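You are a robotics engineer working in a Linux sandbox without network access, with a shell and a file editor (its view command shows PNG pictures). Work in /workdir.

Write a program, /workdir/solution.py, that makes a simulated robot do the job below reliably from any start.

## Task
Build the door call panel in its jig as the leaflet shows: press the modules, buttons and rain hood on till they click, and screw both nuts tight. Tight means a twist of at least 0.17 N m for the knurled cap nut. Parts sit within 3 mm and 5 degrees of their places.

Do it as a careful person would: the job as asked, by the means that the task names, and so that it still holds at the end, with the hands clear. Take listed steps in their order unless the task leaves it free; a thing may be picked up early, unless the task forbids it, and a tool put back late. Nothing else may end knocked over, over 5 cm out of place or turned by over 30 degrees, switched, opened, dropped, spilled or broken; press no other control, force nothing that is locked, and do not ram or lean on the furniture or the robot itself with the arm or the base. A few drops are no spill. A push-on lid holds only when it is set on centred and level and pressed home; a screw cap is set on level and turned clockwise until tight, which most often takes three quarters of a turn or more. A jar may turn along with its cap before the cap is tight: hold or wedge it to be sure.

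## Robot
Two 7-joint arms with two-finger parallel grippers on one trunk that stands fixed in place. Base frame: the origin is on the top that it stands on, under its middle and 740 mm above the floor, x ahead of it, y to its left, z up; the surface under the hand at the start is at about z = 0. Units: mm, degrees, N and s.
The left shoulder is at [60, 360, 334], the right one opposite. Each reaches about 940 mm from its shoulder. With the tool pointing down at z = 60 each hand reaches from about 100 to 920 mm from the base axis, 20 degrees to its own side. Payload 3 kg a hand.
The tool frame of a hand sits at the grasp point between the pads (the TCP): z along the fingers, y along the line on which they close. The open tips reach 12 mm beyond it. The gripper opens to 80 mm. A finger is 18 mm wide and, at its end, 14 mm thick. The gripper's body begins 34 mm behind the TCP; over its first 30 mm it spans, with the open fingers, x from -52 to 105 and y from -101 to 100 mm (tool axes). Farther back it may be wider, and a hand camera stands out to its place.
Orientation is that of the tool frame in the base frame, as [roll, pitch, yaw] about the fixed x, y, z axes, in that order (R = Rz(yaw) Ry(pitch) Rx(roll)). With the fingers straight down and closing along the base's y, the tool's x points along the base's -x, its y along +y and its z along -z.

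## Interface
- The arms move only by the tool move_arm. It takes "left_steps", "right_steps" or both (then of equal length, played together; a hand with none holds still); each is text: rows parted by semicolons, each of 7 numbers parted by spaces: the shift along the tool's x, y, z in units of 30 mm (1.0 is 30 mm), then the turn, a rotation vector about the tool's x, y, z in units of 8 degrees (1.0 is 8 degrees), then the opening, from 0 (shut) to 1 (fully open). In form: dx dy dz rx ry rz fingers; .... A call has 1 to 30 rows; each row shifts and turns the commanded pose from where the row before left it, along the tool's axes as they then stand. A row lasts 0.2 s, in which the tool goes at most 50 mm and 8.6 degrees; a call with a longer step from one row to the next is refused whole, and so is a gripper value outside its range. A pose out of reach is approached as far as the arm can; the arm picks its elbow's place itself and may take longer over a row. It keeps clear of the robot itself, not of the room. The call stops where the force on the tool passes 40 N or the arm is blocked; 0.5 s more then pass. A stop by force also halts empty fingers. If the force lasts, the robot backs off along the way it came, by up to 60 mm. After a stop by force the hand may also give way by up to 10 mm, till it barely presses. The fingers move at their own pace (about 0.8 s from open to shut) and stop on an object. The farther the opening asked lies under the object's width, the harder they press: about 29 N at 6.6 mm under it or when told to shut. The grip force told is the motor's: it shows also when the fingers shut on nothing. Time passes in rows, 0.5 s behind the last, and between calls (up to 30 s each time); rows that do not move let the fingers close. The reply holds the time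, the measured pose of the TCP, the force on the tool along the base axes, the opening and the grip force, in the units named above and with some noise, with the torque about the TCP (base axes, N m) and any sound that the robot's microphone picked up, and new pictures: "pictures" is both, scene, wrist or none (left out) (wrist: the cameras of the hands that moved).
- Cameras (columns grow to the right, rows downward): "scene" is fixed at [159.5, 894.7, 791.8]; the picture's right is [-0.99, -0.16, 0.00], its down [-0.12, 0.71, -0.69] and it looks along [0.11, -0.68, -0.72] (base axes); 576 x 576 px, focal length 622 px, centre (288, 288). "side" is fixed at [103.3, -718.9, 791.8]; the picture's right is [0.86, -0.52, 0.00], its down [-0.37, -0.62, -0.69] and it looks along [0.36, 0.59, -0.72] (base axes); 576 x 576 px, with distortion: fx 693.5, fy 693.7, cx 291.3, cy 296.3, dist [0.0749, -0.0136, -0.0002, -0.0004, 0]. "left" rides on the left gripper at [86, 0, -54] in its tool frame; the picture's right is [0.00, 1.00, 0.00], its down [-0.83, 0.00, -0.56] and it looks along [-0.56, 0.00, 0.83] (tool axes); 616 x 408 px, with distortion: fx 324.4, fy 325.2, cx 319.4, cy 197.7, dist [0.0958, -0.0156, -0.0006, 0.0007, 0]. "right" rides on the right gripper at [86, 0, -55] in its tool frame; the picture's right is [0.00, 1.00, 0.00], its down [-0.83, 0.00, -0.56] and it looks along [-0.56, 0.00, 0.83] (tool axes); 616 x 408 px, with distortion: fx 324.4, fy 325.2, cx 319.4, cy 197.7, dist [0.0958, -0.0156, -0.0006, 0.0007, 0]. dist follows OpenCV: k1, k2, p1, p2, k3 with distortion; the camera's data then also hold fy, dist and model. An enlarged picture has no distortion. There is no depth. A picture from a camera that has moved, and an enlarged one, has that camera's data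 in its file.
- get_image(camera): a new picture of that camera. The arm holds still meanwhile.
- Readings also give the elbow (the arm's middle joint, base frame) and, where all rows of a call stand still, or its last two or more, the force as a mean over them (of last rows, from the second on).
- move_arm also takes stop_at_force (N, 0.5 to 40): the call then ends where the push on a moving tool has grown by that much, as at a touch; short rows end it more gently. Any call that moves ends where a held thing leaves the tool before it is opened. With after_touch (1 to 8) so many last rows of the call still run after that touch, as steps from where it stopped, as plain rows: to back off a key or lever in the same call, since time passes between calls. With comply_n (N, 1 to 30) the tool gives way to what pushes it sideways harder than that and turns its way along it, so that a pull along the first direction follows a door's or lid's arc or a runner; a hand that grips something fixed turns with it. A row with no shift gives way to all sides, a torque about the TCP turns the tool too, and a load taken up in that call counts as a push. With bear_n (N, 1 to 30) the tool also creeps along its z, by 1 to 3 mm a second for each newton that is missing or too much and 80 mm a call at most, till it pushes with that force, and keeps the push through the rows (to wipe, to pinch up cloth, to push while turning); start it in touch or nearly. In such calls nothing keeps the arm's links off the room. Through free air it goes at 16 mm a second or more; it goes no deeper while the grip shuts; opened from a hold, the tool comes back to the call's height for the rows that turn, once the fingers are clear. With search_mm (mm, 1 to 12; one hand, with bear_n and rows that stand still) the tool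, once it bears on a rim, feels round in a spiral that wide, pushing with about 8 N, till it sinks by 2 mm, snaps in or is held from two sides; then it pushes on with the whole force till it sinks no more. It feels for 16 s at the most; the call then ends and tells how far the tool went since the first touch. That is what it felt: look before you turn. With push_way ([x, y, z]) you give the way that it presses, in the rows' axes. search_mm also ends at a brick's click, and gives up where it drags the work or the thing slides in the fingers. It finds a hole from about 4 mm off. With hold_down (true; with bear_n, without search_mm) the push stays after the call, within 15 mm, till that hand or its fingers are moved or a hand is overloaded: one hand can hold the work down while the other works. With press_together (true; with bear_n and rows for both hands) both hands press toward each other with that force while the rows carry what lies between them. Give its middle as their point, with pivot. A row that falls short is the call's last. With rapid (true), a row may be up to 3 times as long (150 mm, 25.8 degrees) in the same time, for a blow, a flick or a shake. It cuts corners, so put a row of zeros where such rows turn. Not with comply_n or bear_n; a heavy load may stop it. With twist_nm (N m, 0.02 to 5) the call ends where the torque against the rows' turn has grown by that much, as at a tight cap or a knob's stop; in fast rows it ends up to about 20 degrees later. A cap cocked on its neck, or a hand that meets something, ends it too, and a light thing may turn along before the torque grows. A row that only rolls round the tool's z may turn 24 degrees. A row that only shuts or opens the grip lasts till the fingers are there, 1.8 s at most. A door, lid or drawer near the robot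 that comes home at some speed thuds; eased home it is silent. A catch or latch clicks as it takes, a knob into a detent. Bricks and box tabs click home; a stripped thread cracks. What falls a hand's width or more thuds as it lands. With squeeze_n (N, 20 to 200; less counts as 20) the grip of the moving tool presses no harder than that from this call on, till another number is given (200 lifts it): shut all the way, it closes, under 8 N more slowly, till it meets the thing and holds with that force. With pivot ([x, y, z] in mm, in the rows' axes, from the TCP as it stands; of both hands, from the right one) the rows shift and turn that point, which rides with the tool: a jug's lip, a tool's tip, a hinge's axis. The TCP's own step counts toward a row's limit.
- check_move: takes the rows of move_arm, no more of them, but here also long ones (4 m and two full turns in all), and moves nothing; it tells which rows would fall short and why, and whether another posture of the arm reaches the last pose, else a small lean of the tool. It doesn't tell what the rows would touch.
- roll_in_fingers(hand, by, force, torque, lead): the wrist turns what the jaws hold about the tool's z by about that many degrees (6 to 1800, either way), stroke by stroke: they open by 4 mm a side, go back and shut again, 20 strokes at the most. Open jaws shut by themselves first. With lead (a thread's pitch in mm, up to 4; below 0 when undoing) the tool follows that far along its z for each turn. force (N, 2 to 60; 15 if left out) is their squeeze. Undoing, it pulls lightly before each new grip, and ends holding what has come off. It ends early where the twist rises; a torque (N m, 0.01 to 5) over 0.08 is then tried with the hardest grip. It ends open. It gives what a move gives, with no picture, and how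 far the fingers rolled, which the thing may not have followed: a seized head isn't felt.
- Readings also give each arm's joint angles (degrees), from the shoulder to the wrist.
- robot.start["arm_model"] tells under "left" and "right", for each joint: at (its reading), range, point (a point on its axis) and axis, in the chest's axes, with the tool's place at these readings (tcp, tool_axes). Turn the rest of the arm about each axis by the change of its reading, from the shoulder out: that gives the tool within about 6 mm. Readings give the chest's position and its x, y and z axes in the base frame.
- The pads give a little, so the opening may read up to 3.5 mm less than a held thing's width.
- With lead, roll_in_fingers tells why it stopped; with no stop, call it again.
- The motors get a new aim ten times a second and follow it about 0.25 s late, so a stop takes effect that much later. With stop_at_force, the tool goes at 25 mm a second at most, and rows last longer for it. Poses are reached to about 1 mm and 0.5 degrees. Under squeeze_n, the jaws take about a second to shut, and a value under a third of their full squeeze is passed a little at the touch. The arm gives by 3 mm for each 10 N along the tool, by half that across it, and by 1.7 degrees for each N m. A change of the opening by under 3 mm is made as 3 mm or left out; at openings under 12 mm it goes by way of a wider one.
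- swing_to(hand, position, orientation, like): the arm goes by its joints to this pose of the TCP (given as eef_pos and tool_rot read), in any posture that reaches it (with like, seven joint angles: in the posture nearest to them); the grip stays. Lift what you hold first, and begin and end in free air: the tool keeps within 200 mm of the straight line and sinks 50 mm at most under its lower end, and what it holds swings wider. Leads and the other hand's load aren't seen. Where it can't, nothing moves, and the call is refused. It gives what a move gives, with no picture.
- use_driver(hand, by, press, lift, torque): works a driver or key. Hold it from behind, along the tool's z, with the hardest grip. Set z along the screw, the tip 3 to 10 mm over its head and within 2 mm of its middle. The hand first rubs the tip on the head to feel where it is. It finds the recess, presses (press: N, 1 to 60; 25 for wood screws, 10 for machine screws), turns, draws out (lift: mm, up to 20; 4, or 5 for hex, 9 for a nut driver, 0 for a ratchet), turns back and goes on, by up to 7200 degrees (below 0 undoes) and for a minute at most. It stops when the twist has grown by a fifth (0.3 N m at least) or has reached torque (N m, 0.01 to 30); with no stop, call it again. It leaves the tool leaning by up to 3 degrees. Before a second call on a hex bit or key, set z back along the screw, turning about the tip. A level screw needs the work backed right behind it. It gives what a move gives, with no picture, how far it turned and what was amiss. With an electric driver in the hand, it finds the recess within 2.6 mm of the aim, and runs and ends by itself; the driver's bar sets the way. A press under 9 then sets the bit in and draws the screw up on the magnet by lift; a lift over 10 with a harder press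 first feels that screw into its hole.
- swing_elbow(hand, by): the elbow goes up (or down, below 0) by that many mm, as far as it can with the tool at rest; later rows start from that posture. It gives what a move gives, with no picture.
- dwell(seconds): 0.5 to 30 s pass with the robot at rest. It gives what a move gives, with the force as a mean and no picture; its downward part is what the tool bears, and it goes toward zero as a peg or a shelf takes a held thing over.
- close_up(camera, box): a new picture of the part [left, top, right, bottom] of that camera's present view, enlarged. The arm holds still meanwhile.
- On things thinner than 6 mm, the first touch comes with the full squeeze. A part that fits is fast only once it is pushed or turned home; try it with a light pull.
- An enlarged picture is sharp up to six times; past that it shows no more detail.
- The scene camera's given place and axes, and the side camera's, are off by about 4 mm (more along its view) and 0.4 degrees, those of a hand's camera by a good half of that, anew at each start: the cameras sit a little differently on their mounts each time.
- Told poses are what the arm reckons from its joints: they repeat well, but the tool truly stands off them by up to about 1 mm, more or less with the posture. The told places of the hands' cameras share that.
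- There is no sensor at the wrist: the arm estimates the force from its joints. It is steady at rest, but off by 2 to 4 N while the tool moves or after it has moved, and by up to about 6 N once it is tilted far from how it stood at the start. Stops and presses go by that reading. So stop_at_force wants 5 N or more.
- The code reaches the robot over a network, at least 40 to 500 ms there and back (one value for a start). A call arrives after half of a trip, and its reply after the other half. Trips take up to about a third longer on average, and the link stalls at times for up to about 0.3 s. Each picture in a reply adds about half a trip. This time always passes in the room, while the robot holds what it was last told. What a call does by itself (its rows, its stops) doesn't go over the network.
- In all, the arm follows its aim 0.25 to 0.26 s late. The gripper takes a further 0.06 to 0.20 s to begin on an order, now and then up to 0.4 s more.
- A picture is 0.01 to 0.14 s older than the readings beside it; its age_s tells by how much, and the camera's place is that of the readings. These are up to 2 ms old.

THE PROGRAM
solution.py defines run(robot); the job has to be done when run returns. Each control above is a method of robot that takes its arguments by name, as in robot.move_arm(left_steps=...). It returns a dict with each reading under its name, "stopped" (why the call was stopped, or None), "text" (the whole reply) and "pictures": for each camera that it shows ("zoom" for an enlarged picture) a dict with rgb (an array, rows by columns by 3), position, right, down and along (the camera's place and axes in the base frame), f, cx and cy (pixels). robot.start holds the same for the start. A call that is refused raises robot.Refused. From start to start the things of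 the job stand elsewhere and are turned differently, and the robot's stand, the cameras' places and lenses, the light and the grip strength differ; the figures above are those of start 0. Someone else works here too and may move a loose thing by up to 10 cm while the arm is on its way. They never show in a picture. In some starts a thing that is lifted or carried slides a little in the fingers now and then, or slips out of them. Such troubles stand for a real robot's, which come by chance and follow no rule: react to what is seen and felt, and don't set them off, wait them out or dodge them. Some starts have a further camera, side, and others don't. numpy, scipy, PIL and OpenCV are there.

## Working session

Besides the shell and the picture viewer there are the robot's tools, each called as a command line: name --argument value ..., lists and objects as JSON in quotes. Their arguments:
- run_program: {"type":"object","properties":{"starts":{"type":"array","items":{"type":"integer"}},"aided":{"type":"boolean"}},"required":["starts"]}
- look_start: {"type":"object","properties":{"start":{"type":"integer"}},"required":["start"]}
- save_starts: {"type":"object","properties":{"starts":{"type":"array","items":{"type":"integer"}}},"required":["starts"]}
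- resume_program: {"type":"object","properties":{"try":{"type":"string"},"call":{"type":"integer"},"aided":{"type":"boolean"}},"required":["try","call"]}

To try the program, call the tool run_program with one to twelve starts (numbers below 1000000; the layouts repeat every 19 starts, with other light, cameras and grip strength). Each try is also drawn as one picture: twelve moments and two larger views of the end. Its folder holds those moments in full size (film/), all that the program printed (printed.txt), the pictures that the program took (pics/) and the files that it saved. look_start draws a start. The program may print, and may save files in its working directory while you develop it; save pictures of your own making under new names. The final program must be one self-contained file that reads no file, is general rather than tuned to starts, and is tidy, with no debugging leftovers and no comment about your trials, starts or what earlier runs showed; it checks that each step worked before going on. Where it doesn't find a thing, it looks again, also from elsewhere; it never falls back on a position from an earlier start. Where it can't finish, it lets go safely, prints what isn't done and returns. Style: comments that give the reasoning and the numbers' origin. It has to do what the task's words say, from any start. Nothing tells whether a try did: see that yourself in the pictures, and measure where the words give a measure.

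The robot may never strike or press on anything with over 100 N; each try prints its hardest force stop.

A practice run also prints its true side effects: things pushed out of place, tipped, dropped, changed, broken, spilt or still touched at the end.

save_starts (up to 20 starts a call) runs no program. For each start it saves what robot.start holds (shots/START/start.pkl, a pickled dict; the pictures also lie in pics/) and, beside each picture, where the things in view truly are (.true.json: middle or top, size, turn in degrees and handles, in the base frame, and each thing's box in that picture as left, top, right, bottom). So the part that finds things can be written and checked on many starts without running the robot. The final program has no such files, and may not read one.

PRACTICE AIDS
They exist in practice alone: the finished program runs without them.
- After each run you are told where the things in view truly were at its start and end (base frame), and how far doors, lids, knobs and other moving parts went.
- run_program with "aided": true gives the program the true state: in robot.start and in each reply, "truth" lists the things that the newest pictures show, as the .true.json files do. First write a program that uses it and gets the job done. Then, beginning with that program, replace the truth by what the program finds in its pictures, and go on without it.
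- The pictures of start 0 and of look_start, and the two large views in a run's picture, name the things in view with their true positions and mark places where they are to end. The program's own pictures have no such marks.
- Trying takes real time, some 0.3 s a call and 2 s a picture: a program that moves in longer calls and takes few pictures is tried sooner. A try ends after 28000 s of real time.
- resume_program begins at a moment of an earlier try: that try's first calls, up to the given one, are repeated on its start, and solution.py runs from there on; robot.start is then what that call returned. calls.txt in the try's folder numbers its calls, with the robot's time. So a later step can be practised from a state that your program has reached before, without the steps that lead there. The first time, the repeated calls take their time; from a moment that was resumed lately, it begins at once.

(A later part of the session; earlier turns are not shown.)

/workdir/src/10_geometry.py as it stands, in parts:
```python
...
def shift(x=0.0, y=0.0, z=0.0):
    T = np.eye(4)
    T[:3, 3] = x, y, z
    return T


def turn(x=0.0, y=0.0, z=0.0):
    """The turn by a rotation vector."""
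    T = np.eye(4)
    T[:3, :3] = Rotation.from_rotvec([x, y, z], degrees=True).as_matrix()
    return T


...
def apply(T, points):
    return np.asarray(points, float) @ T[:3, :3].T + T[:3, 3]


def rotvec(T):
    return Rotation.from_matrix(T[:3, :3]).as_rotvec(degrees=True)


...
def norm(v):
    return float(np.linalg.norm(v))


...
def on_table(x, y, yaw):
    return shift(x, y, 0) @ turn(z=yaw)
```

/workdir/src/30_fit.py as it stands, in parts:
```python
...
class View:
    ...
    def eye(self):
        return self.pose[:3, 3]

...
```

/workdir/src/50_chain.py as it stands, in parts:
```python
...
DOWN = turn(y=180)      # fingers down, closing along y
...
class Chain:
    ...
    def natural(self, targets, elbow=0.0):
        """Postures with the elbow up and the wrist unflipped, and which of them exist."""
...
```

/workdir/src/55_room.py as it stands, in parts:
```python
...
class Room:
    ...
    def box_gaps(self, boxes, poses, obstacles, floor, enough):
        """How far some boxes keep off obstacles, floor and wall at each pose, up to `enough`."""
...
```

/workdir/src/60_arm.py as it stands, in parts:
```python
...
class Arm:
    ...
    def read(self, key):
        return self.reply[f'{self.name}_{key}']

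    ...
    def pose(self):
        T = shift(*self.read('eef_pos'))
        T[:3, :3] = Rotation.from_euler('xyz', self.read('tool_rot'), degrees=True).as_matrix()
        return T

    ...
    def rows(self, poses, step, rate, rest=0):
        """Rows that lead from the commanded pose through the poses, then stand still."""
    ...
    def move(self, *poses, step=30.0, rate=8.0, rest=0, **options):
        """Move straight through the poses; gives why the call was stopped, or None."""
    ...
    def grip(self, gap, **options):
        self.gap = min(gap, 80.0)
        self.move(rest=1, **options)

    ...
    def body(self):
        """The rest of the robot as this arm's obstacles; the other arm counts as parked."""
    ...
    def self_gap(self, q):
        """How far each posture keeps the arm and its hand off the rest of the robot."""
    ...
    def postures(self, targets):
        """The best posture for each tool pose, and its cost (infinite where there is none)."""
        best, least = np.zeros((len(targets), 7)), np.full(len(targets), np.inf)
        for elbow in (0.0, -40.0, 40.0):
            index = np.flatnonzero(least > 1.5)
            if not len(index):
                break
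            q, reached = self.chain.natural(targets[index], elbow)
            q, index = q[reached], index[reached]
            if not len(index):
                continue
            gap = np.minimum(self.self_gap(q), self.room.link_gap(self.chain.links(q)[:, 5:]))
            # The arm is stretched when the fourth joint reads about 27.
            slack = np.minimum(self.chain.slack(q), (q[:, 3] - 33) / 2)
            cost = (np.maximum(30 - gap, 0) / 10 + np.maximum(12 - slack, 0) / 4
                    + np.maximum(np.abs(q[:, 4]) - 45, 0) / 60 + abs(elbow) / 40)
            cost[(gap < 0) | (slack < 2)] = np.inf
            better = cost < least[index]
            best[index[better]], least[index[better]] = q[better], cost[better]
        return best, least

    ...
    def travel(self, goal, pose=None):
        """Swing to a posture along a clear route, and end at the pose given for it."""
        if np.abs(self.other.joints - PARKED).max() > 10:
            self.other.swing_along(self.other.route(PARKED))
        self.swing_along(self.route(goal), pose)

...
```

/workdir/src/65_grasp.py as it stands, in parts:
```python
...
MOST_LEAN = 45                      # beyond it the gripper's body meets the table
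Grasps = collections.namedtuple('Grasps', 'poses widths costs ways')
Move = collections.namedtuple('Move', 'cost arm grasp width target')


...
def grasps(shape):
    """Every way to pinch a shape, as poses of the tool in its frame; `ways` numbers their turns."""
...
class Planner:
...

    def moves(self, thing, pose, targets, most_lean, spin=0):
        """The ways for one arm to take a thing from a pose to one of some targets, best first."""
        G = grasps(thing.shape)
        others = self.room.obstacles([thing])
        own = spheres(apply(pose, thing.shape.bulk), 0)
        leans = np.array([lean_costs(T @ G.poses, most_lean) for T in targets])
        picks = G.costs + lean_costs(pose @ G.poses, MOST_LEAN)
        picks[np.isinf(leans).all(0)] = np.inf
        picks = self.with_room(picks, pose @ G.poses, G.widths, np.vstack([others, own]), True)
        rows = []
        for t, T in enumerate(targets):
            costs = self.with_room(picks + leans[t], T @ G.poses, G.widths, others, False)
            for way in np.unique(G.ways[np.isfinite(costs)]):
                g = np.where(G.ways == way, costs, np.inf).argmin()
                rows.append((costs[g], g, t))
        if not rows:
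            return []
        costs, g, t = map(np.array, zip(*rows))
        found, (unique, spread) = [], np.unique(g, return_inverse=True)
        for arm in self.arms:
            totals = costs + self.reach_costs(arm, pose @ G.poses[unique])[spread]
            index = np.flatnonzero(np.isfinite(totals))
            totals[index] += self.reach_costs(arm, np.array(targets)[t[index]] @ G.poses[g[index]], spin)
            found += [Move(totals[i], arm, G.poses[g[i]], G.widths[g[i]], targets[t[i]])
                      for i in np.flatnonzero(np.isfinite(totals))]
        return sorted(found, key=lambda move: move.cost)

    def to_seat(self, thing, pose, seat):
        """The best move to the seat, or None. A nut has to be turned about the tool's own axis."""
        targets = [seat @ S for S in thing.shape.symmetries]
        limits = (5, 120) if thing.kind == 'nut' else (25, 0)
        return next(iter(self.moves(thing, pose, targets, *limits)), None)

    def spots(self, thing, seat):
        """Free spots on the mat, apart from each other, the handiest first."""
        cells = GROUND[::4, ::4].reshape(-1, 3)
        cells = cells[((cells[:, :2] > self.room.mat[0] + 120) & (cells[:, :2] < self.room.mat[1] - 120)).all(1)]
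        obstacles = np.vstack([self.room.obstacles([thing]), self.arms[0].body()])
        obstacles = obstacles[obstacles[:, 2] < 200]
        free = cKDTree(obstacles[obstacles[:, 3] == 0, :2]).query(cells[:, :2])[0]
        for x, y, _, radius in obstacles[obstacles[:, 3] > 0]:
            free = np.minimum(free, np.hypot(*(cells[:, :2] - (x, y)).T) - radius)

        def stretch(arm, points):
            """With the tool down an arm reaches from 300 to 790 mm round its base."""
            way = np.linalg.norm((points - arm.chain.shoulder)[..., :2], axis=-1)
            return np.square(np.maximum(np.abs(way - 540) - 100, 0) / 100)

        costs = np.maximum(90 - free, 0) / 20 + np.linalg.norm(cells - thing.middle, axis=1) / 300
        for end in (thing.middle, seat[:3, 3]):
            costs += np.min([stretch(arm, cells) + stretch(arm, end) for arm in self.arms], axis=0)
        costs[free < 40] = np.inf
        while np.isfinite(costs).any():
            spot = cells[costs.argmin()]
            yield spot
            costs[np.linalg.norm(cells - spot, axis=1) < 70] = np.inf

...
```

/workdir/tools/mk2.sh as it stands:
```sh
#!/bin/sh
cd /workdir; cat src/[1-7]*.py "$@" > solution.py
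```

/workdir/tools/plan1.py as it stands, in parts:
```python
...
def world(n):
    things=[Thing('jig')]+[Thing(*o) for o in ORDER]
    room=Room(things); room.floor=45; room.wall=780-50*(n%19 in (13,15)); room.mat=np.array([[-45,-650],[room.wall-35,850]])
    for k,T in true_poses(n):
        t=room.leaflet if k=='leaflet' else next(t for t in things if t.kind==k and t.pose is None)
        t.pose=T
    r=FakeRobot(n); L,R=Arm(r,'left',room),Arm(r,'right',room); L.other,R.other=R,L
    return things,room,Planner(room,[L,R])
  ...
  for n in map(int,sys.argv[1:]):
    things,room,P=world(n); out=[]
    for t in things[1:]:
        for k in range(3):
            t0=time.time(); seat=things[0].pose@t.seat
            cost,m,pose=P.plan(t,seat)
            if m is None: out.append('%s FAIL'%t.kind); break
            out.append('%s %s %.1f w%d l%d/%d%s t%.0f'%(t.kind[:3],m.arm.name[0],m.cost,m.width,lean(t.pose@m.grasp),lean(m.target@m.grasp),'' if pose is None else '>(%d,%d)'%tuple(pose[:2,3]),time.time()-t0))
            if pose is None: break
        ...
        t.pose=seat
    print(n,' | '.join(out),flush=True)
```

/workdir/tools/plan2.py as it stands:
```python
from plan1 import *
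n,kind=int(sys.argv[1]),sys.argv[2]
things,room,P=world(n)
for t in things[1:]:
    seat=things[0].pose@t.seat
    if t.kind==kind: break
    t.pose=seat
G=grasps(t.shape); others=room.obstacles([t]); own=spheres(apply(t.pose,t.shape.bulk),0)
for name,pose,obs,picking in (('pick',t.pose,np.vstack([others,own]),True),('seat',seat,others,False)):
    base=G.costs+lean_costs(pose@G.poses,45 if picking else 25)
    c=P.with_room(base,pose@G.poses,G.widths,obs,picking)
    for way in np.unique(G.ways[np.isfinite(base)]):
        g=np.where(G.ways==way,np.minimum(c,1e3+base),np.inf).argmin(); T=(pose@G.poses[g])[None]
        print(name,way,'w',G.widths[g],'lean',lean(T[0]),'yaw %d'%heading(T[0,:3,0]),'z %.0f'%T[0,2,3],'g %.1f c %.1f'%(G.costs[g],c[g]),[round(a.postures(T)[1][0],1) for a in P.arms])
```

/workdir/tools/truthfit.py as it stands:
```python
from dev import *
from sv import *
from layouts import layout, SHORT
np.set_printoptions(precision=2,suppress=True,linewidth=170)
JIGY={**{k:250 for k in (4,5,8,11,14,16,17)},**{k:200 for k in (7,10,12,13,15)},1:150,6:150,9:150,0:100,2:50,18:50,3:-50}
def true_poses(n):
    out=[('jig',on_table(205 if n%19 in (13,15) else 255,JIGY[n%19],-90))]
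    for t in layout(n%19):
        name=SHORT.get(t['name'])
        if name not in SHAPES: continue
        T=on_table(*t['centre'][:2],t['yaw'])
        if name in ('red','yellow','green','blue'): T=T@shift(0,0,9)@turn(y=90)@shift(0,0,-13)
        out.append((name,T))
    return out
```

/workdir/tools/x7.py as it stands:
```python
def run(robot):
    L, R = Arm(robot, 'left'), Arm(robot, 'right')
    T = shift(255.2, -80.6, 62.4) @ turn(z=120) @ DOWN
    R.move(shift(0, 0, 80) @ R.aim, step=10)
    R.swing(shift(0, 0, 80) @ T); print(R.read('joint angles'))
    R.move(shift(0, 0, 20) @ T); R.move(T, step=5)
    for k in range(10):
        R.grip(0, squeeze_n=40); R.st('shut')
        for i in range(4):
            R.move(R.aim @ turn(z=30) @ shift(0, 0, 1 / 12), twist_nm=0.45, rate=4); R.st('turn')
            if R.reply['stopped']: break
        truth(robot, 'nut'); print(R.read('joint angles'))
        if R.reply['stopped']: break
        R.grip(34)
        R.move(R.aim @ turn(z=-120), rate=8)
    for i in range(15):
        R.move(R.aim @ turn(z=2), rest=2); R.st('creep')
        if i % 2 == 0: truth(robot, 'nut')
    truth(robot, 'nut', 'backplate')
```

```bash
cd /workdir && cat tools/p2.py; cut -c1-200 runs/020_start4/printed.txt | head -70
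```

```text
import pickle, re
def text(rows): return '; '.join(' '.join('%.5f' % v for v in r) for r in rows)
def probe(a, poses, tag):
    rows, _ = a.rows(poses, step=4000, rate=400)
    t = a.robot.check_move(**{a.name + '_steps': text(rows)})['text']
    m = re.search(r'row (\d+)', t); k = int(m.group(1)) if m else None
    print(tag, k, None if k is None else poses[k - 1][:3, 3], re.findall(r'\(row \d+: ([^;]*); short by ([^;)]*)', t)[:1], t[:200] if k is None else '')
def arc(a, az, r, z):
    s = 1 if a.name == 'left' else -1
    p = a.aim[:3, 3] - [60, 360 * s, 0]; a0, r0, z0 = heading(p), math.hypot(*p[:2]), p[2]; R0 = a.aim.copy(); R0[:3, 3] = 0
    a.move(*[shift(60, 360 * s, 0) @ turn(z=a0 + (az - a0) * t) @ shift(r0 + (r - r0) * t, 0, z0 + (z - z0) * t) @ turn(z=-a0) @ R0 for t in np.linspace(0, 1, 13)[1:]])
    print(a.name, az, a.read('joint angles'), a.read('elbow'))
def run(robot):
    L, R = Arm(robot, 'left'), Arm(robot, 'right')
    L.move(shift(-80, 0, 430 - L.aim[2, 3]) @ L.aim); print(L.read('joint angles'))
    arc(L, 135, 380, 450)
    R.reply = L.reply
    R.move(shift(400, -100, 300) @ DOWN); print(R.read('joint angles'))
    for z in (15, 60, 130, 220):
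        for az in (0, -30, -60, 30, 60):
            for yaw in (90, 180):
                O = turn(z=az + yaw) @ DOWN; d = np.array([math.cos(math.radians(az)), math.sin(math.radians(az))])
                path = [shift(400, 0, 250) @ turn(z=(az + yaw) / 2) @ DOWN, shift(300, 30 if az > 0 else -30, 150) @ O] + [shift(*(r * d + [0, 0]), z) @ O for r in np.r_[np.arange(200, 20, -7)]]
                if az == -60: path[2:6] = [shift(200, -80, z) @ O, shift(150, -90, z) @ O, shift(110, -110, z) @ O, shift(90, -130, z) @ O]
                probe(R, path, (z, az, yaw))
    for p in ((38, -77), (47, -91), (56, 112), (97, -11), (102, 202), (97, 118)):
        for yaw in range(-90, 181, 30):
            O = turn(z=yaw + 60) @ DOWN
            path = [shift(400, 0, 250) @ turn(z=(yaw + 60) / 2) @ DOWN, shift(250, p[1], 150) @ O] + [shift(x, p[1], 120) @ O for x in np.linspace(200, p[0], 12)] + [shift(*p, z) @ O for z in np.linspace(110, 15, 12)]
            probe(R, path, (p, yaw + 60))
    for p in [(255, 380, 100), (300, -100, 100), (500, -400, 100), (255, 300, 100), (150, -50, 100), (600, -200, 100), (255, 300, 100), (400, -100, 300)]:
        q0 = R.read('joint angles'); c = Chain(MODEL['right'], np.array([0, 0, 334.])); A = R.aim; B = shift(*p) @ turn(z=140) @ DOWN
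        for t in np.linspace(0, 1, 20): q0, ok = c.solve(nudge(A, t * difference(A, B)), q0)
        R.move(B); print(p, R.read('joint angles'), q0[0].round(0))
    arc(R, -135, 380, 450)
    robot.get_image(camera='scene')
[5.8, -20.8, 3.9, 126.0, 1.4, 74.6, 9.1]
left 135 [-73.7, -49.9, -42.6, 130.9, -31.2, 90.4, 40.9] [-51.0, 181.0, 584.1]
[26.4, -19.0, 10.7, 143.8, 4.1, 54.7, 34.2]
(15, 0, 90) 12 [137.   0.  15.] [("the arm would meet the robot's body", '7.0 mm and 0.0 degrees')] 
(15, 0, 180) 20 [81.  0. 15.] [("the arm would meet the robot's body", '4.0 mm and 0.0 degrees')] 
(15, -30, 90) 12 [118.65 -68.5   15.  ] [("the arm would meet the robot's body", '7.0 mm and 0.0 degrees')] 
(15, -30, 180) 20 [ 70.15 -40.5   15.  ] [("the arm would meet the robot's body", '4.0 mm and 0.0 degrees')] 
(15, -60, 90) 12 [  68.5  -118.65   15.  ] [("the arm would meet the robot's body", '7.0 mm and 0.0 degrees')] 
(15, -60, 180) 20 [ 40.5  -70.15  15.  ] [("the arm would meet the robot's body", '5.0 mm and 0.0 degrees')] 
(15, 30, 90) 12 [118.65  68.5   15.  ] [("the arm would meet the robot's body", '7.0 mm and 0.0 degrees')] 
(15, 30, 180) 20 [70.15 40.5  15.  ] [("the arm would meet the robot's body", '4.0 mm and 0.0 degrees')] 
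(15, 60, 90) 12 [ 68.5  118.65  15.  ] [("the arm would meet the robot's body", '7.0 mm and 0.0 degrees')] 
(15, 60, 180) 20 [40.5  70.15 15.  ] [("the arm would meet the robot's body", '5.0 mm and 0.0 degrees')] 
(60, 0, 90) 15 [116.   0.  60.] [("the arm would meet the robot's body", '7.0 mm and 0.0 degrees')] 
(60, 0, 180) 22 [67.  0. 60.] [("the arm would meet the robot's body", '4.0 mm and 0.0 degrees')] 
(60, -30, 90) 14 [106.52 -61.5   60.  ] [("the arm would meet the robot's body", '6.0 mm and 0.0 degrees')] 
(60, -30, 180) 22 [ 58.02 -33.5   60.  ] [("the arm would meet the robot's body", '3.0 mm and 0.0 degrees')] 
(60, -60, 90) 6 [  90. -130.   60.] [('joint 4 at its end (1 is at the shoulder)', '6.0 mm and 0.0 degrees')] 
(60, -60, 180) 6 [  90. -130.   60.] [('joint 4 at its end (1 is at the shoulder)', '6.0 mm and 0.0 degrees')] 
(60, 30, 90) 14 [106.52  61.5   60.  ] [("the arm would meet the robot's body", '7.0 mm and 0.0 degrees')] 
(60, 30, 180) 22 [58.02 33.5  60.  ] [("the arm would meet the robot's body", '4.0 mm and 0.0 degrees')] 
(60, 60, 90) 14 [ 61.5  106.52  60.  ] [("the arm would meet the robot's body", '7.0 mm and 0.0 degrees')] 
(60, 60, 180) 22 [33.5  58.02 60.  ] [("the arm would meet the robot's body", '4.0 mm and 0.0 degrees')] 
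(130, 0, 90) 18 [ 95.   0. 130.] [("the arm would meet the robot's body", '9.0 mm and 0.0 degrees')] 
(130, 0, 180) 25 [ 46.   0. 130.] [("the arm would meet the robot's body", '9.0 mm and 0.0 degrees')] 
(130, -30, 90) 17 [ 88.33 -51.   130.  ] [("the arm would meet the robot's body", '3.0 mm and 0.0 degrees')] 
(130, -30, 180) 24 [ 45.9 -26.5 130. ] [("the arm would meet the robot's body", '4.0 mm and 0.0 degrees')] 
(130, -60, 90) 5 [ 110. -110.  130.] [('joint 4 at its end (1 is at the shoulder)', '9.0 mm and 0.0 degrees')] 
(130, -60, 180) 5 [ 110. -110.  130.] [('joint 4 at its end (1 is at the shoulder)', '9.0 mm and 0.0 degrees')] 
(130, 30, 90) 16 [ 94.4  54.5 130. ] [("the arm would meet the robot's body", '5.0 mm and 0.0 degrees')] 
(130, 30, 180) 24 [ 45.9  26.5 130. ] [("the arm would meet the robot's body", '4.0 mm and 0.0 degrees')] 
(130, 60, 90) 16 [ 54.5  94.4 130. ] [("the arm would meet the robot's body", '7.0 mm and 0.0 degrees')] 
(130, 60, 180) 23 [ 30.    51.96 130.  ] [("the arm would meet the robot's body", '3.0 mm and 0.0 degrees')] 
(220, 0, 90) 21 [ 74.   0. 220.] [("the arm would meet the robot's body", '10.0 mm and 0.0 degrees')] 
(220, 0, 180) 28 [ 25.   0. 220.] [("the arm would meet the robot's body", '10.0 mm and 0.0 degrees')] 
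(220, -30, 90) 20 [ 70.15 -40.5  220.  ] [("the arm would meet the robot's body", '6.0 mm and 0.0 degrees')] 
(220, -30, 180) 27 [ 27.71 -16.   220.  ] [("the arm would meet the robot's body", '8.0 mm and 0.0 degrees')] 
(220, -60, 90) 7 [  86.   -148.96  220.  ] [('joint 2, 4 at its end (1 is at the shoulder)', '21.0 mm and 0.0 degrees')] 
(220, -60, 180) 7 [  86.   -148.96  220.  ] [('joint 2, 4 at its end (1 is at the shoulder)', '21.0 mm and 0.0 degrees')] 
(220, 30, 90) 20 [ 70.15  40.5  220.  ] [("the arm would meet the robot's body", '7.0 mm and 0.0 degrees')] 
(220, 30, 180) 27 [ 27.71  16.   220.  ] [("the arm would meet the robot's body", '8.0 mm and 0.0 degrees')] 
(220, 60, 90) 3 [100.   173.21 220.  ] [('the arm would meet the other arm', '23.0 mm and 0.0 degrees')] 
(220, 60, 180) 3 [100.   173.21 220.  ] [('the arm would meet the other arm', '16.0 mm and 0.0 degrees')] 
((38, -77), -30) 12 [ 67.45 -77.   120.  ] [("the arm would meet the robot's body", '17.0 mm and 0.0 degrees')] 
((38, -77), 0) 20 [ 38.   -77.    66.82] [("the arm would meet the robot's body", '10.0 mm and 0.0 degrees')] 
((38, -77), 30) 13 [ 52.73 -77.   120.  ] [("the arm would meet the robot's body", '16.0 mm and 0.0 degrees')] 
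((38, -77), 60) 12 [ 67.45 -77.   120.  ] [("the arm would meet the robot's body", '10.0 mm and 0.0 degrees')] 
((38, -77), 90) 25 [ 38.   -77.    23.64] [("the arm would meet the robot's body", '4.0 mm and 0.0 degrees')] 
((38, -77), 120) 25 [ 38.   -77.    23.64] [("the arm would meet the robot's body", '9.0 mm and 0.0 degrees')] 
((38, -77), 150) None None [] every row is in reach
((38, -77), 180) 20 [ 38.   -77.    66.82] [("the arm would meet the robot's body", '10.0 mm and 0.0 degrees')] 
((38, -77), 210) 13 [ 52.73 -77.   120.  ] [("the arm would meet the robot's body", '17.0 mm and 0.0 degrees')] 
((38, -77), 240) 12 [ 67.45 -77.   120.  ] [("the arm would meet the robot's body", '11.0 mm and 0.0 degrees')] 
((47, -91), -30) None None [] every row is in reach
((47, -91), 0) 22 [ 47.   -91.    49.55] [("the arm would meet the robot's body", '11.0 mm and 0.0 degrees')] 
((47, -91), 30) 14 [ 47. -91. 120.] [("the arm would meet the robot's body", '17.0 mm and 0.0 degrees')] 
((47, -91), 60) 25 [ 47.   -91.    23.64] [("the arm would meet the robot's body", '10.0 mm and 0.0 degrees')] 
((47, -91), 90) None None [] every row is in reach
((47, -91), 120) None None [] every row is in reach
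((47, -91), 150) 25 [ 47.   -91.    23.64] [("the arm would meet the robot's body", '4.0 mm and 0.0 degrees')] 
((47, -91), 180) 22 [ 47.   -91.    49.55] [("the arm would meet the robot's body", '11.0 mm and 0.0 degrees')] 
((47, -91), 210) 13 [ 60.91 -91.   120.  ] [("the arm would meet the robot's body", '3.0 mm and 0.0 degrees')] 
((47, -91), 240) 25 [ 47.   -91.    23.64] [("the arm would meet the robot's body", '11.0 mm and 0.0 degrees')] 
((56, 112), -30) 12 [ 82.18 112.   120.  ] [("the arm would meet the robot's body", '15.0 mm and 0.0 degrees')] 
((56, 112), 0) 18 [ 56.   112.    84.09] [("the arm would meet the robot's body", '10.0 mm and 0.0 degrees')] 
((56, 112), 30) None None [] every row is in reach
((56, 112), 60) 22 [ 56.   112.    49.55] [("the arm would meet the robot's body", '10.0 mm and 0.0 degrees')] 
((56, 112), 90) None None [] every row is in reach
((56, 112), 120) None None [] every row is in reach
((56, 112), 150) 21 [ 56.   112.    58.18] [("the arm would meet the robot's body", '5.0 mm and 0.0 degrees')] 
```

```bash
cd /workdir && cat > tools/p4.py <<'E'

import re, pickle
def run(robot):
    room = Room([]); room.floor = 100
    L, R = Arm(robot, 'left', room), Arm(robot, 'right', room)
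    L.other, R.other = R, L
    for arm in (L, R):
        up = shift(z=420 - arm.aim[2, 3]) @ arm.aim
        arm.move(shift(z=min(100, max(0, 350 - arm.aim[2, 3]))) @ arm.aim, shift(x=min(0, 520 - up[0, 3])) @ up, step=45)
    out = []
    for yaw in (90, -90, 0, 45, 135):
        T = shift(360, 230, 200) @ turn(z=yaw) @ DOWN
        q, c = R.postures(T[None]); R.travel(q[0], T)
        for z in (43, 65):
          for y in (260, 290, 310, 348, 380):
            line = []
            for lean in ((0, 15, 30, -15) if abs(yaw) == 90 else (0,)):
                poses = [shift(x, y, z) @ turn(x=lean) @ turn(z=yaw) @ DOWN for x in range(320, 175, -5)]
                t = robot.check_move(**R.rows(poses, 2000, 90)[0])['text']
                m = re.search(r'row (\d+): ([^;]*); short by ([\d.]+)', t)
                q, ok = R.chain.natural(np.array(poses)); gap = R.self_gap(q)
                mine = next((P[0, 3] for P, g, o in zip(poses, gap, ok) if g < 0 or not o), 0)
                out.append((yaw, z, y, lean, t))
                line.append('%d: %s/%d' % (lean, '%d%s' % (poses[int(m.group(1)) - 1][0, 3] + float(m.group(3)), '' if 'meet' in m.group(2) else m.group(2)[:9]) if m else '-', mine))
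            print(yaw, z, y, '  '.join(line))
    pickle.dump(out, open('probe.pkl', 'wb'))
E
tools/mk2.sh tools/p4.py
```

```text
(no output)
```

run_program --starts '[4]' --aided true

```text
start 4: the program ran to its end; ended at 75 s after 135 calls; force stops 0; side effects: none; picture: runs/025_start4/film.png
truly, at the start (base frame, mm): panel backplate middle [356.0, 270.0, 21.0], turned -88.0 degrees; long bus board middle [169.0, 540.0, 9.0], turned -116.0 degrees; panel fascia middle [435.0, 274.0, 10.0], turned -88.0 degrees; camera module middle [513.0, -26.0, 13.0], turned 7.0 degrees; speaker module middle [205.0, -93.0, 13.0], turned -92.0 degrees; red flat button middle [155.0, 136.0, 9.0], turned -134.0 degrees; yellow flat button middle [440.0, -92.0, 9.0], turned 39.0 degrees; green flat button middle [517.0, 101.0, 9.0], turned 161.0 degrees; blue flat button middle [142.0, 36.0, 9.0], turned 104.0 degrees; reader module middle [407.0, 65.0, 13.0], turned -173.0 degrees; knurled cap nut middle [38.0, -77.0, 7.0], turned 85.0 degrees; knurled cap nut middle [373.0, 8.0, 7.0], turned 46.0 degrees; rain hood middle [415.0, -176.0, 17.0], turned 96.0 degrees; leaflet middle [643.0, 365.0, 133.0], turned -97.0 degrees; sealed screw tub middle [696.0, -250.0, 32.0], turned -86.0 degrees; wire reel middle [686.0, -360.0, 24.0], turned -83.0 degrees
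truly, at the end (base frame, mm): panel backplate middle [356.0, 270.0, 21.0], turned -88.0 degrees; long bus board middle [169.0, 540.0, 9.0], turned -116.0 degrees; panel fascia middle [435.0, 274.0, 10.0], turned -88.0 degrees; camera module middle [513.0, -26.0, 13.0], turned 7.0 degrees; speaker module middle [205.0, -93.0, 13.0], turned -92.0 degrees; red flat button middle [155.0, 136.0, 9.0], turned -134.0 degrees; yellow flat button middle [440.0, -92.0, 9.0], turned 39.0 degrees; green flat button middle [517.0, 101.0, 9.0], turned 161.0 degrees; blue flat button middle [142.0, 36.0, 9.0], turned 104.0 degrees; reader module middle [407.0, 65.0, 13.0], turned -173.0 degrees; knurled cap nut middle [38.0, -77.0, 7.0], turned 85.0 degrees; knurled cap nut middle [373.0, 8.0, 7.0], turned 46.0 degrees; rain hood middle [415.0, -176.0, 17.0], turned 96.0 degrees; leaflet middle [643.0, 365.0, 133.0], turned -97.0 degrees
90 43 260 0: 222/235  15: 199/215  30: -/240  -15: 241/250
90 43 290 0: 248/255  15: 239/245  30: 228/235  -15: 259/260
90 43 310 0: 257/260  15: 253/255  30: 245/250  -15: 264/260
90 43 348 0: 266/260  15: 263/260  30: 261/260  -15: 305/320
90 43 380 0: 263/265  15: 266/260  30: 264/280  -15: 372/320
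90 65 260 0: 222/235  15: 199/215  30: -/230  -15: 239/250
90 65 290 0: 248/255  15: 239/245  30: 228/235  -15: 257/260
90 65 310 0: 257/260  15: 253/255  30: 245/245  -15: 264/260
90 65 348 0: 265/260  15: 263/260  30: 261/260  -15: 319/320
90 65 380 0: 264/265  15: 265/260  30: 264/260  -15: 361the arm i/320
-90 43 260 0: 225/235  15: 201/320  30: -/240  -15: 243/250
-90 43 290 0: 250/255  15: 241/320  30: 229/235  -15: 256/260
-90 43 310 0: 258/260  15: 253/320  30: 246/250  -15: 261/260
-90 43 348 0: 263/260  15: 262/320  30: 261/320  -15: 324the arm i/320
-90 43 380 0: 262/265  15: 263/320  30: 263/320  -15: 359the arm i/320
-90 65 260 0: 225/235  15: 201/320  30: -/230  -15: 243/250
-90 65 290 0: 250/255  15: 241/320  30: 229/235  -15: 256/260
-90 65 310 0: 258/260  15: 253/320  30: 246/245  -15: 261/260
-90 65 348 0: 263/260  15: 262/320  30: 261/320  -15: 300/320
-90 65 380 0: 262/265  15: 263/260  30: 263/320  -15: 359the arm i/320
0 43 260 0: 225/230
0 43 290 0: 256/255
0 43 310 0: 266/265
0 43 348 0: 271/265
0 43 380 0: 270/265
0 65 260 0: 225/230
0 65 290 0: 256/255
0 65 310 0: 266/265
0 65 348 0: 271/265
0 65 380 0: 270/265
45 43 260 0: 236/240
45 43 290 0: 243/250
45 43 310 0: 242/255
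45 43 348 0: 230/245
45 43 380 0: 239/265
45 65 260 0: 236/240
45 65 290 0: 243/250
45 65 310 0: 242/255
45 65 348 0: 232/245
45 65 380 0: 241/265
135 43 260 0: -/0
135 43 290 0: 201/200
135 43 310 0: 207/215
135 43 348 0: 229/245
135 43 380 0: 239/265
135 65 260 0: -/0
135 65 290 0: 201/200
135 65 310 0: 207/215
135 65 348 0: 235/245
135 65 380 0: 244/265
```

```bash
cd /workdir && python3 - <<'E'
s=open('src/65_grasp.py').read()
a=s.index('    def spots(')
s=s[:a]+'''    def spots(self, thing, pose, seat):
        """Free spots on the mat, apart from each other, the handiest first."""
        cells = GROUND[::4, ::4].reshape(-1, 3)
        cells = cells[((cells[:, :2] > self.room.mat[0] + 120) & (cells[:, :2] < self.room.mat[1] - 120)).all(1)]
        obstacles = np.vstack([self.room.obstacles([thing]), self.arms[0].body()])
        obstacles = obstacles[obstacles[:, 2] < 200]
        free = cKDTree(obstacles[obstacles[:, 3] == 0, :2]).query(cells[:, :2])[0]
        for x, y, _, radius in obstacles[obstacles[:, 3] > 0]:
            free = np.minimum(free, np.hypot(*(cells[:, :2] - (x, y)).T) - radius)

        def stretch(arm, points):
            """With the tool down an arm reaches from 300 to 790 mm round its base."""
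            way = np.linalg.norm((points - arm.chain.shoulder)[..., :2], axis=-1)
            return np.square(np.maximum(np.abs(way - 540) - 100, 0) / 100)

        costs = np.maximum(90 - free, 0) / 20 + np.linalg.norm(cells - pose[:3, 3], axis=1) / 300
        for end in (pose[:3, 3], seat[:3, 3]):
            costs += np.min([stretch(arm, cells) + stretch(arm, end) for arm in self.arms], axis=0)
        costs[free < 40] = np.inf
        while np.isfinite(costs).any():
            spot = cells[costs.argmin()]
            yield spot
            costs[np.linalg.norm(cells - spot, axis=1) < 70] = np.inf

    def to_table(self, thing, pose, spot, rest):
        """The best moves that lay a thing down at a spot, one for each way that it may face.

        A small part that has to be turned over may be set down 15 degrees short, on one edge; it
        tips back only from 35 degrees on, so it falls into place as the fingers open.
        """
        shape, ends = thing.shape, []
        level = np.array([on_table(*spot[:2], yaw) @ rest for yaw in range(0, 360, 30)])
        gaps = self.room.box_gaps(shape.bounds, level, self.room.obstacles([thing]), -99, 15)
        tilts = [np.eye(4)]
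        if abs(pose[2, :3] @ rest[2, :3]) < 0.5 and not shape.is_long:
            tilts.append(turn(*(15 * np.cross(pose[2, :3], rest[2, :3]))))
        for result, tilt in itertools.product(level[gaps >= 15], tilts):
            edge = shape.corners[apply(result @ tilt, shape.corners)[:, 2].argmin()]
            edge = edge + (shape.middle - edge) * np.abs(rotvec(tilt)) / 15
            ends.append((result @ shift(*edge) @ tilt @ shift(*-edge), result))
        best = {}
        for move in self.moves(thing, pose, ends, MOST_LEAN) if ends else []:
            best.setdefault(move.result.tobytes(), move)
        return list(best.values())

    def plan(self, thing, pose, seat, detours=True):
        """The next move that brings a part nearer to its seat, at the cost of all that remain.

        That is straight to the seat, or upright onto the table for a new grip. Where it is hemmed
        in or upside down, it first has to be laid somewhere else, or on its side.
        """
        best = self.to_seat(thing, pose, seat)
        if best.cost < 5:
            return best
        upright, *others = thing.shape.rests
        for count, spot in enumerate(itertools.islice(self.spots(thing, pose, seat), 10)):
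            if count > 1 and best.arm or count > 3 and not seen:
                break
            moves = self.to_table(thing, pose, spot, upright)
            seen = moves or count and seen
            for move in moves[:2]:
                cost = move.cost + 2 + self.to_seat(thing, move.result, seat).cost
                best = move._replace(cost=cost) if cost < best.cost else best
        if best.arm or not detours:
            return best
        for spot in itertools.islice(self.spots(thing, pose, seat), 5):
            moves = [move for rest in others if rest[2, 2] > -0.5
                     for move in self.to_table(thing, pose, spot, rest)]
            for move in sorted(moves, key=lambda move: move.cost)[:3]:
                onward = self.plan(thing, move.result, seat, False)
                if onward.arm:
                    return move._replace(cost=move.cost + 2 + onward.cost)
        return best
'''
s=s.replace("""Move = collections.namedtuple('Move', 'cost arm grasp width target')
""","""# The part is let go at the target and comes to rest at the result, which is None for its seat.
Move = collections.namedtuple('Move', 'cost arm grasp width target result')
NO_MOVE = Move(np.inf, *[None] * 5)
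""")
s=s.replace('''    def moves(self, thing, pose, targets, most_lean, spin=0):
        """The ways for one arm to take a thing from a pose to one of some targets, best first."""
        G = grasps(thing.shape)
''','''    def moves(self, thing, pose, ends, most_lean, spin=0):
        """The ways for one arm to take a thing from a pose to some (target, result), best first."""
        G, targets = grasps(thing.shape), np.array([target for target, _ in ends])
''')
s=s.replace('np.array(targets)[t[index]]','targets[t[index]]').replace('G.widths[g[i]], targets[t[i]])','G.widths[g[i]], *ends[t[i]])')
s=s.replace('''"""The best move to the seat, or None. A nut has to be turned about the tool's own axis."""
        targets = [seat @ S for S in thing.shape.symmetries]
        limits = (5, 120) if thing.kind == 'nut' else (25, 0)
        return next(iter(self.moves(thing, pose, targets, *limits)), None)''','''"""The best move to the seat. A nut has to be turned about the tool's own axis."""
        ends = [(seat @ S, None) for S in thing.shape.symmetries]
        limits = (5, 120) if thing.kind == 'nut' else (30, 0)
        return next(iter(self.moves(thing, pose, ends, *limits)), NO_MOVE)''')
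open('src/65_grasp.py','w').write(s)
s=open('src/60_arm.py').read()
s=s.replace("cost = (np.maximum(30 - gap, 0) / 10 + np.maximum(12 - slack, 0) / 4","cost = (np.maximum(30 - gap, 0) / 15 + np.maximum(6 - gap, 0) / 2 + np.maximum(12 - slack, 0) / 4")
open('src/60_arm.py','w').write(s)
s=open('tools/plan1.py').read()
s=s.replace("cost,m,pose=P.plan(t,seat)\n            if m is None:","m=P.plan(t,t.pose,seat); pose=m.result\n            if m.arm is None:").replace('range(3)','range(4)')
s=s.replace("            out.append('%s %s %.1f","            if m.cost>2 or pose is not None and (t.pose[2,2]>.5 or m.cost>7): out.append('%s %s %.1f").replace("if m.cost>2 or pose is not None and (t.pose[2,2]>.5 or m.cost>7)","if m.cost>(3 if pose is None else 0 if t.pose[2,2]>.5 else 7)")
s=s.replace("things,room,P=world(n); out=[]","things,room,P=world(n); out=[]; t00=time.time()").replace("print(n,' | '","print(n,'T%d'%(time.time()-t00),' | '")
open('tools/plan1.py','w').write(s)
E
cd tools; export OMP_NUM_THREADS=1 OPENBLAS_NUM_THREADS=1; (timeout 560 python3 plan1.py 0 1 2 3 4 5 6 7 8 > /tmp/a.txt 2>&1 & timeout 560 python3 plan1.py 9 10 11 12 13 14 15 16 17 18 > /tmp/b.txt 2>&1; wait); cat /tmp/a.txt /tmp/b.txt
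```

```text
0 T88 bac r 3.9 w48 l0/0 t1 | boa l 4.4 w28 l-15/-15 t0 | red l 8.0 w30 l0/0>(560,-93) t9 | blu r 12.0 w30 l15/15>(97,100) t16
1 T87 bac r 3.9 w48 l0/0 t1 | boa l 6.4 w12 l30/30 t1 | red l 7.2 w30 l0/0>(397,-100) t11 | yel l 7.3 w30 l0/0>(377,-80) t13 | nut r 4.3 w22 l0/0 t0
2 T98 bac l 3.9 w48 l0/0 t1 | red l 7.0 w30 l0/0>(377,-100) t15 | yel r 9.0 w30 l-30/45>(390,-100) t13 | blu r 7.2 w30 l0/0>(477,-380) t13
3 T125 backplate FAIL | boa r 3.2 w12 l0/0 t0 | spe l 4.6 w36 l-30/-30>(110,-80) t22 | red r 8.4 w30 l0/0>(577,-440) t20 | green FAIL | blu l 7.2 w30 l0/0>(377,-140) t17 | nut l 4.2 w22 l0/0 t1
4 T117 boa l 9.1 w12 l-30/-30 t1 | cam r 5.1 w30 l-15/-15 t18 | spe r 3.9 w30 l-30/-30 t2 | gre r 8.9 w30 l30/30>(519,66) t11 | blu r 8.8 w30 l-30/45>(110,80) t13 | nut l 16.7 w22 l-15/-15>(270,-20) t6 | nut r 9.7 w22 l0/0 t7 | hoo r 5.5 w3 l0/0 t9
9 T121 boa r 4.2 w12 l-15/-15 t0 | red r 7.3 w30 l-30/45>(110,120) t9 | yel l 7.2 w30 l0/0>(517,-160) t12 | gre r 13.6 w30 l0/0>(116,170) t26 | gre l 8.5 w30 l-30/45>(110,160) t13 | blu l 9.0 w30 l-15/-15>(540,-133) t17 | nut r 3.7 w22 l0/0 t1 | nut l 6.0 w22 l0/0 t4
10 T91 boa l 7.7 w12 l30/30 t0 | cam r 3.2 w30 l-15/-15 t2 | gre r 10.0 w30 l15/15>(77,120) t16 | gre r 7.0 w30 l45/-30>(90,120) t14 | blue FAIL | nut r 7.1 w22 l0/0 t6 | nut l 3.6 w22 l0/0 t1 | hoo r 5.2 w3 l0/0 t9
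11 T200 boa l 9.7 w28 l30/30 t0 | cam l 7.1 w30 l0/0>(270,-40) t30 | cam r 5.1 w30 l-15/-15 t29 | spe l 6.2 w36 l0/0>(430,-120) t30 | spe r 3.9 w30 l30/30 t2 | yel l 7.6 w30 l0/0>(297,-40) t14 | blu l 7.6 w30 l0/0>(339,-26) t16 | nut r 9.7 w22 l0/0 t6 | hoo r 6.4 w3 l0/0 t9
```

```bash
cd /workdir/tools; export OMP_NUM_THREADS=1 OPENBLAS_NUM_THREADS=1; (python3 -c "
import cProfile,pstats
from plan1 import *
things,room,P=world(11)
for t in things[1:5]: t.pose=things[0].pose@t.seat
t=things[5]
cProfile.run('P.plan(t,t.pose,things[0].pose@t.seat)','/tmp/prof')
pstats.Stats('/tmp/prof').sort_stats('cumtime').print_stats(14)
" | tail -18 | cut -c1-130) & python3 plan2.py 3 backplate | sed 's/np.float64//g' ; wait
```

```text
pick 0 w 48.0 lean 0 yaw 90 z 12 g 0.0 c inf [(0.0), (1.2)]
pick 1 w 48.0 lean 0 yaw -89 z 12 g 0.0 c inf [(1.3), (0.0)]
pick 2 w 48.0 lean 15 yaw 90 z 10 g 0.1 c inf [(0.0), (0.4)]
pick 3 w 48.0 lean -15 yaw -89 z 10 g 0.1 c inf [(1.2), (0.4)]
pick 4 w 48.0 lean 30 yaw 90 z 11 g 0.1 c inf [(0.0), (1.0)]
pick 5 w 48.0 lean -30 yaw -89 z 11 g 0.1 c inf [(0.6), (1.0)]
pick 6 w 48.0 lean 45 yaw 90 z 12 g 0.1 c inf [(0.0), (1.2)]
pick 7 w 48.0 lean -45 yaw -89 z 12 g 0.1 c inf [(0.0), (1.2)]
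pick 42 w 48.0 lean -45 yaw 90 z 12 g 0.1 c inf [(1.2), (0.1)]
pick 43 w 48.0 lean 45 yaw -89 z 12 g 0.1 c inf [(1.2), (0.0)]
pick 44 w 48.0 lean -30 yaw 90 z 11 g 0.1 c inf [(1.0), (0.6)]
pick 45 w 48.0 lean 30 yaw -89 z 11 g 0.1 c inf [(1.0), (0.0)]
pick 46 w 48.0 lean -15 yaw 90 z 10 g 0.1 c inf [(0.5), (1.1)]
pick 47 w 48.0 lean 15 yaw -89 z 10 g 0.1 c inf [(0.5), (0.0)]
seat 0 w 48.0 lean 0 yaw 90 z 26 g 0.4 c 0.6 [(0.0), (1.4)]
seat 1 w 48.0 lean 0 yaw -89 z 26 g 0.4 c 0.6 [(1.2), (0.0)]
seat 2 w 48.0 lean 15 yaw 90 z 28 g 0.8 c 1.3 [(0.0), (0.1)]
seat 3 w 48.0 lean -15 yaw -89 z 28 g 0.8 c 1.3 [(0.0), (0.1)]
seat 46 w 48.0 lean -15 yaw 90 z 28 g 0.8 c 1.3 [(1.9), (0.0)]
seat 47 w 48.0 lean 15 yaw -89 z 28 g 0.8 c 1.3 [(1.9), (0.0)]

   ncalls  tottime  percall  cumtime  percall filename:lineno(function)
        1    0.000    0.000   11.046   11.046 {built-in method builtins.exec}
        1    0.000    0.000   11.046   11.046 <string>:1(<module>)
        1    0.000    0.000   11.046   11.046 /workdir/src/65_grasp.py:158(plan)
        7    0.017    0.002   11.017    1.574 /workdir/src/65_grasp.py:80(moves)
        5    0.000    0.000   10.386    2.077 /workdir/src/65_grasp.py:107(to_seat)
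       65    0.003    0.000   10.250    0.158 /workdir/src/65_grasp.py:57(with_room)
       76    0.178    0.002   10.246    0.135 /workdir/src/55_room.py:101(box_gaps)
       74    0.001    0.000   10.244    0.138 /workdir/src/65_grasp.py:52(finger_gaps)
     7870    2.617    0.000    6.062    0.001 /workdir/src/50_chain.py:33(box_distance)
    93179    4.562    0.000    4.562    0.000 {method 'reduce' of 'numpy.ufunc' objects}
    15672    2.491    0.000    3.627    0.000 /workdir/src/55_room.py:107(within)
     7942    0.007    0.000    2.616    0.000 {method 'sum' of 'numpy.ndarray' objects}
    17216    0.010    0.000    1.141    0.000 {method 'all' of 'numpy.ndarray' objects}
```

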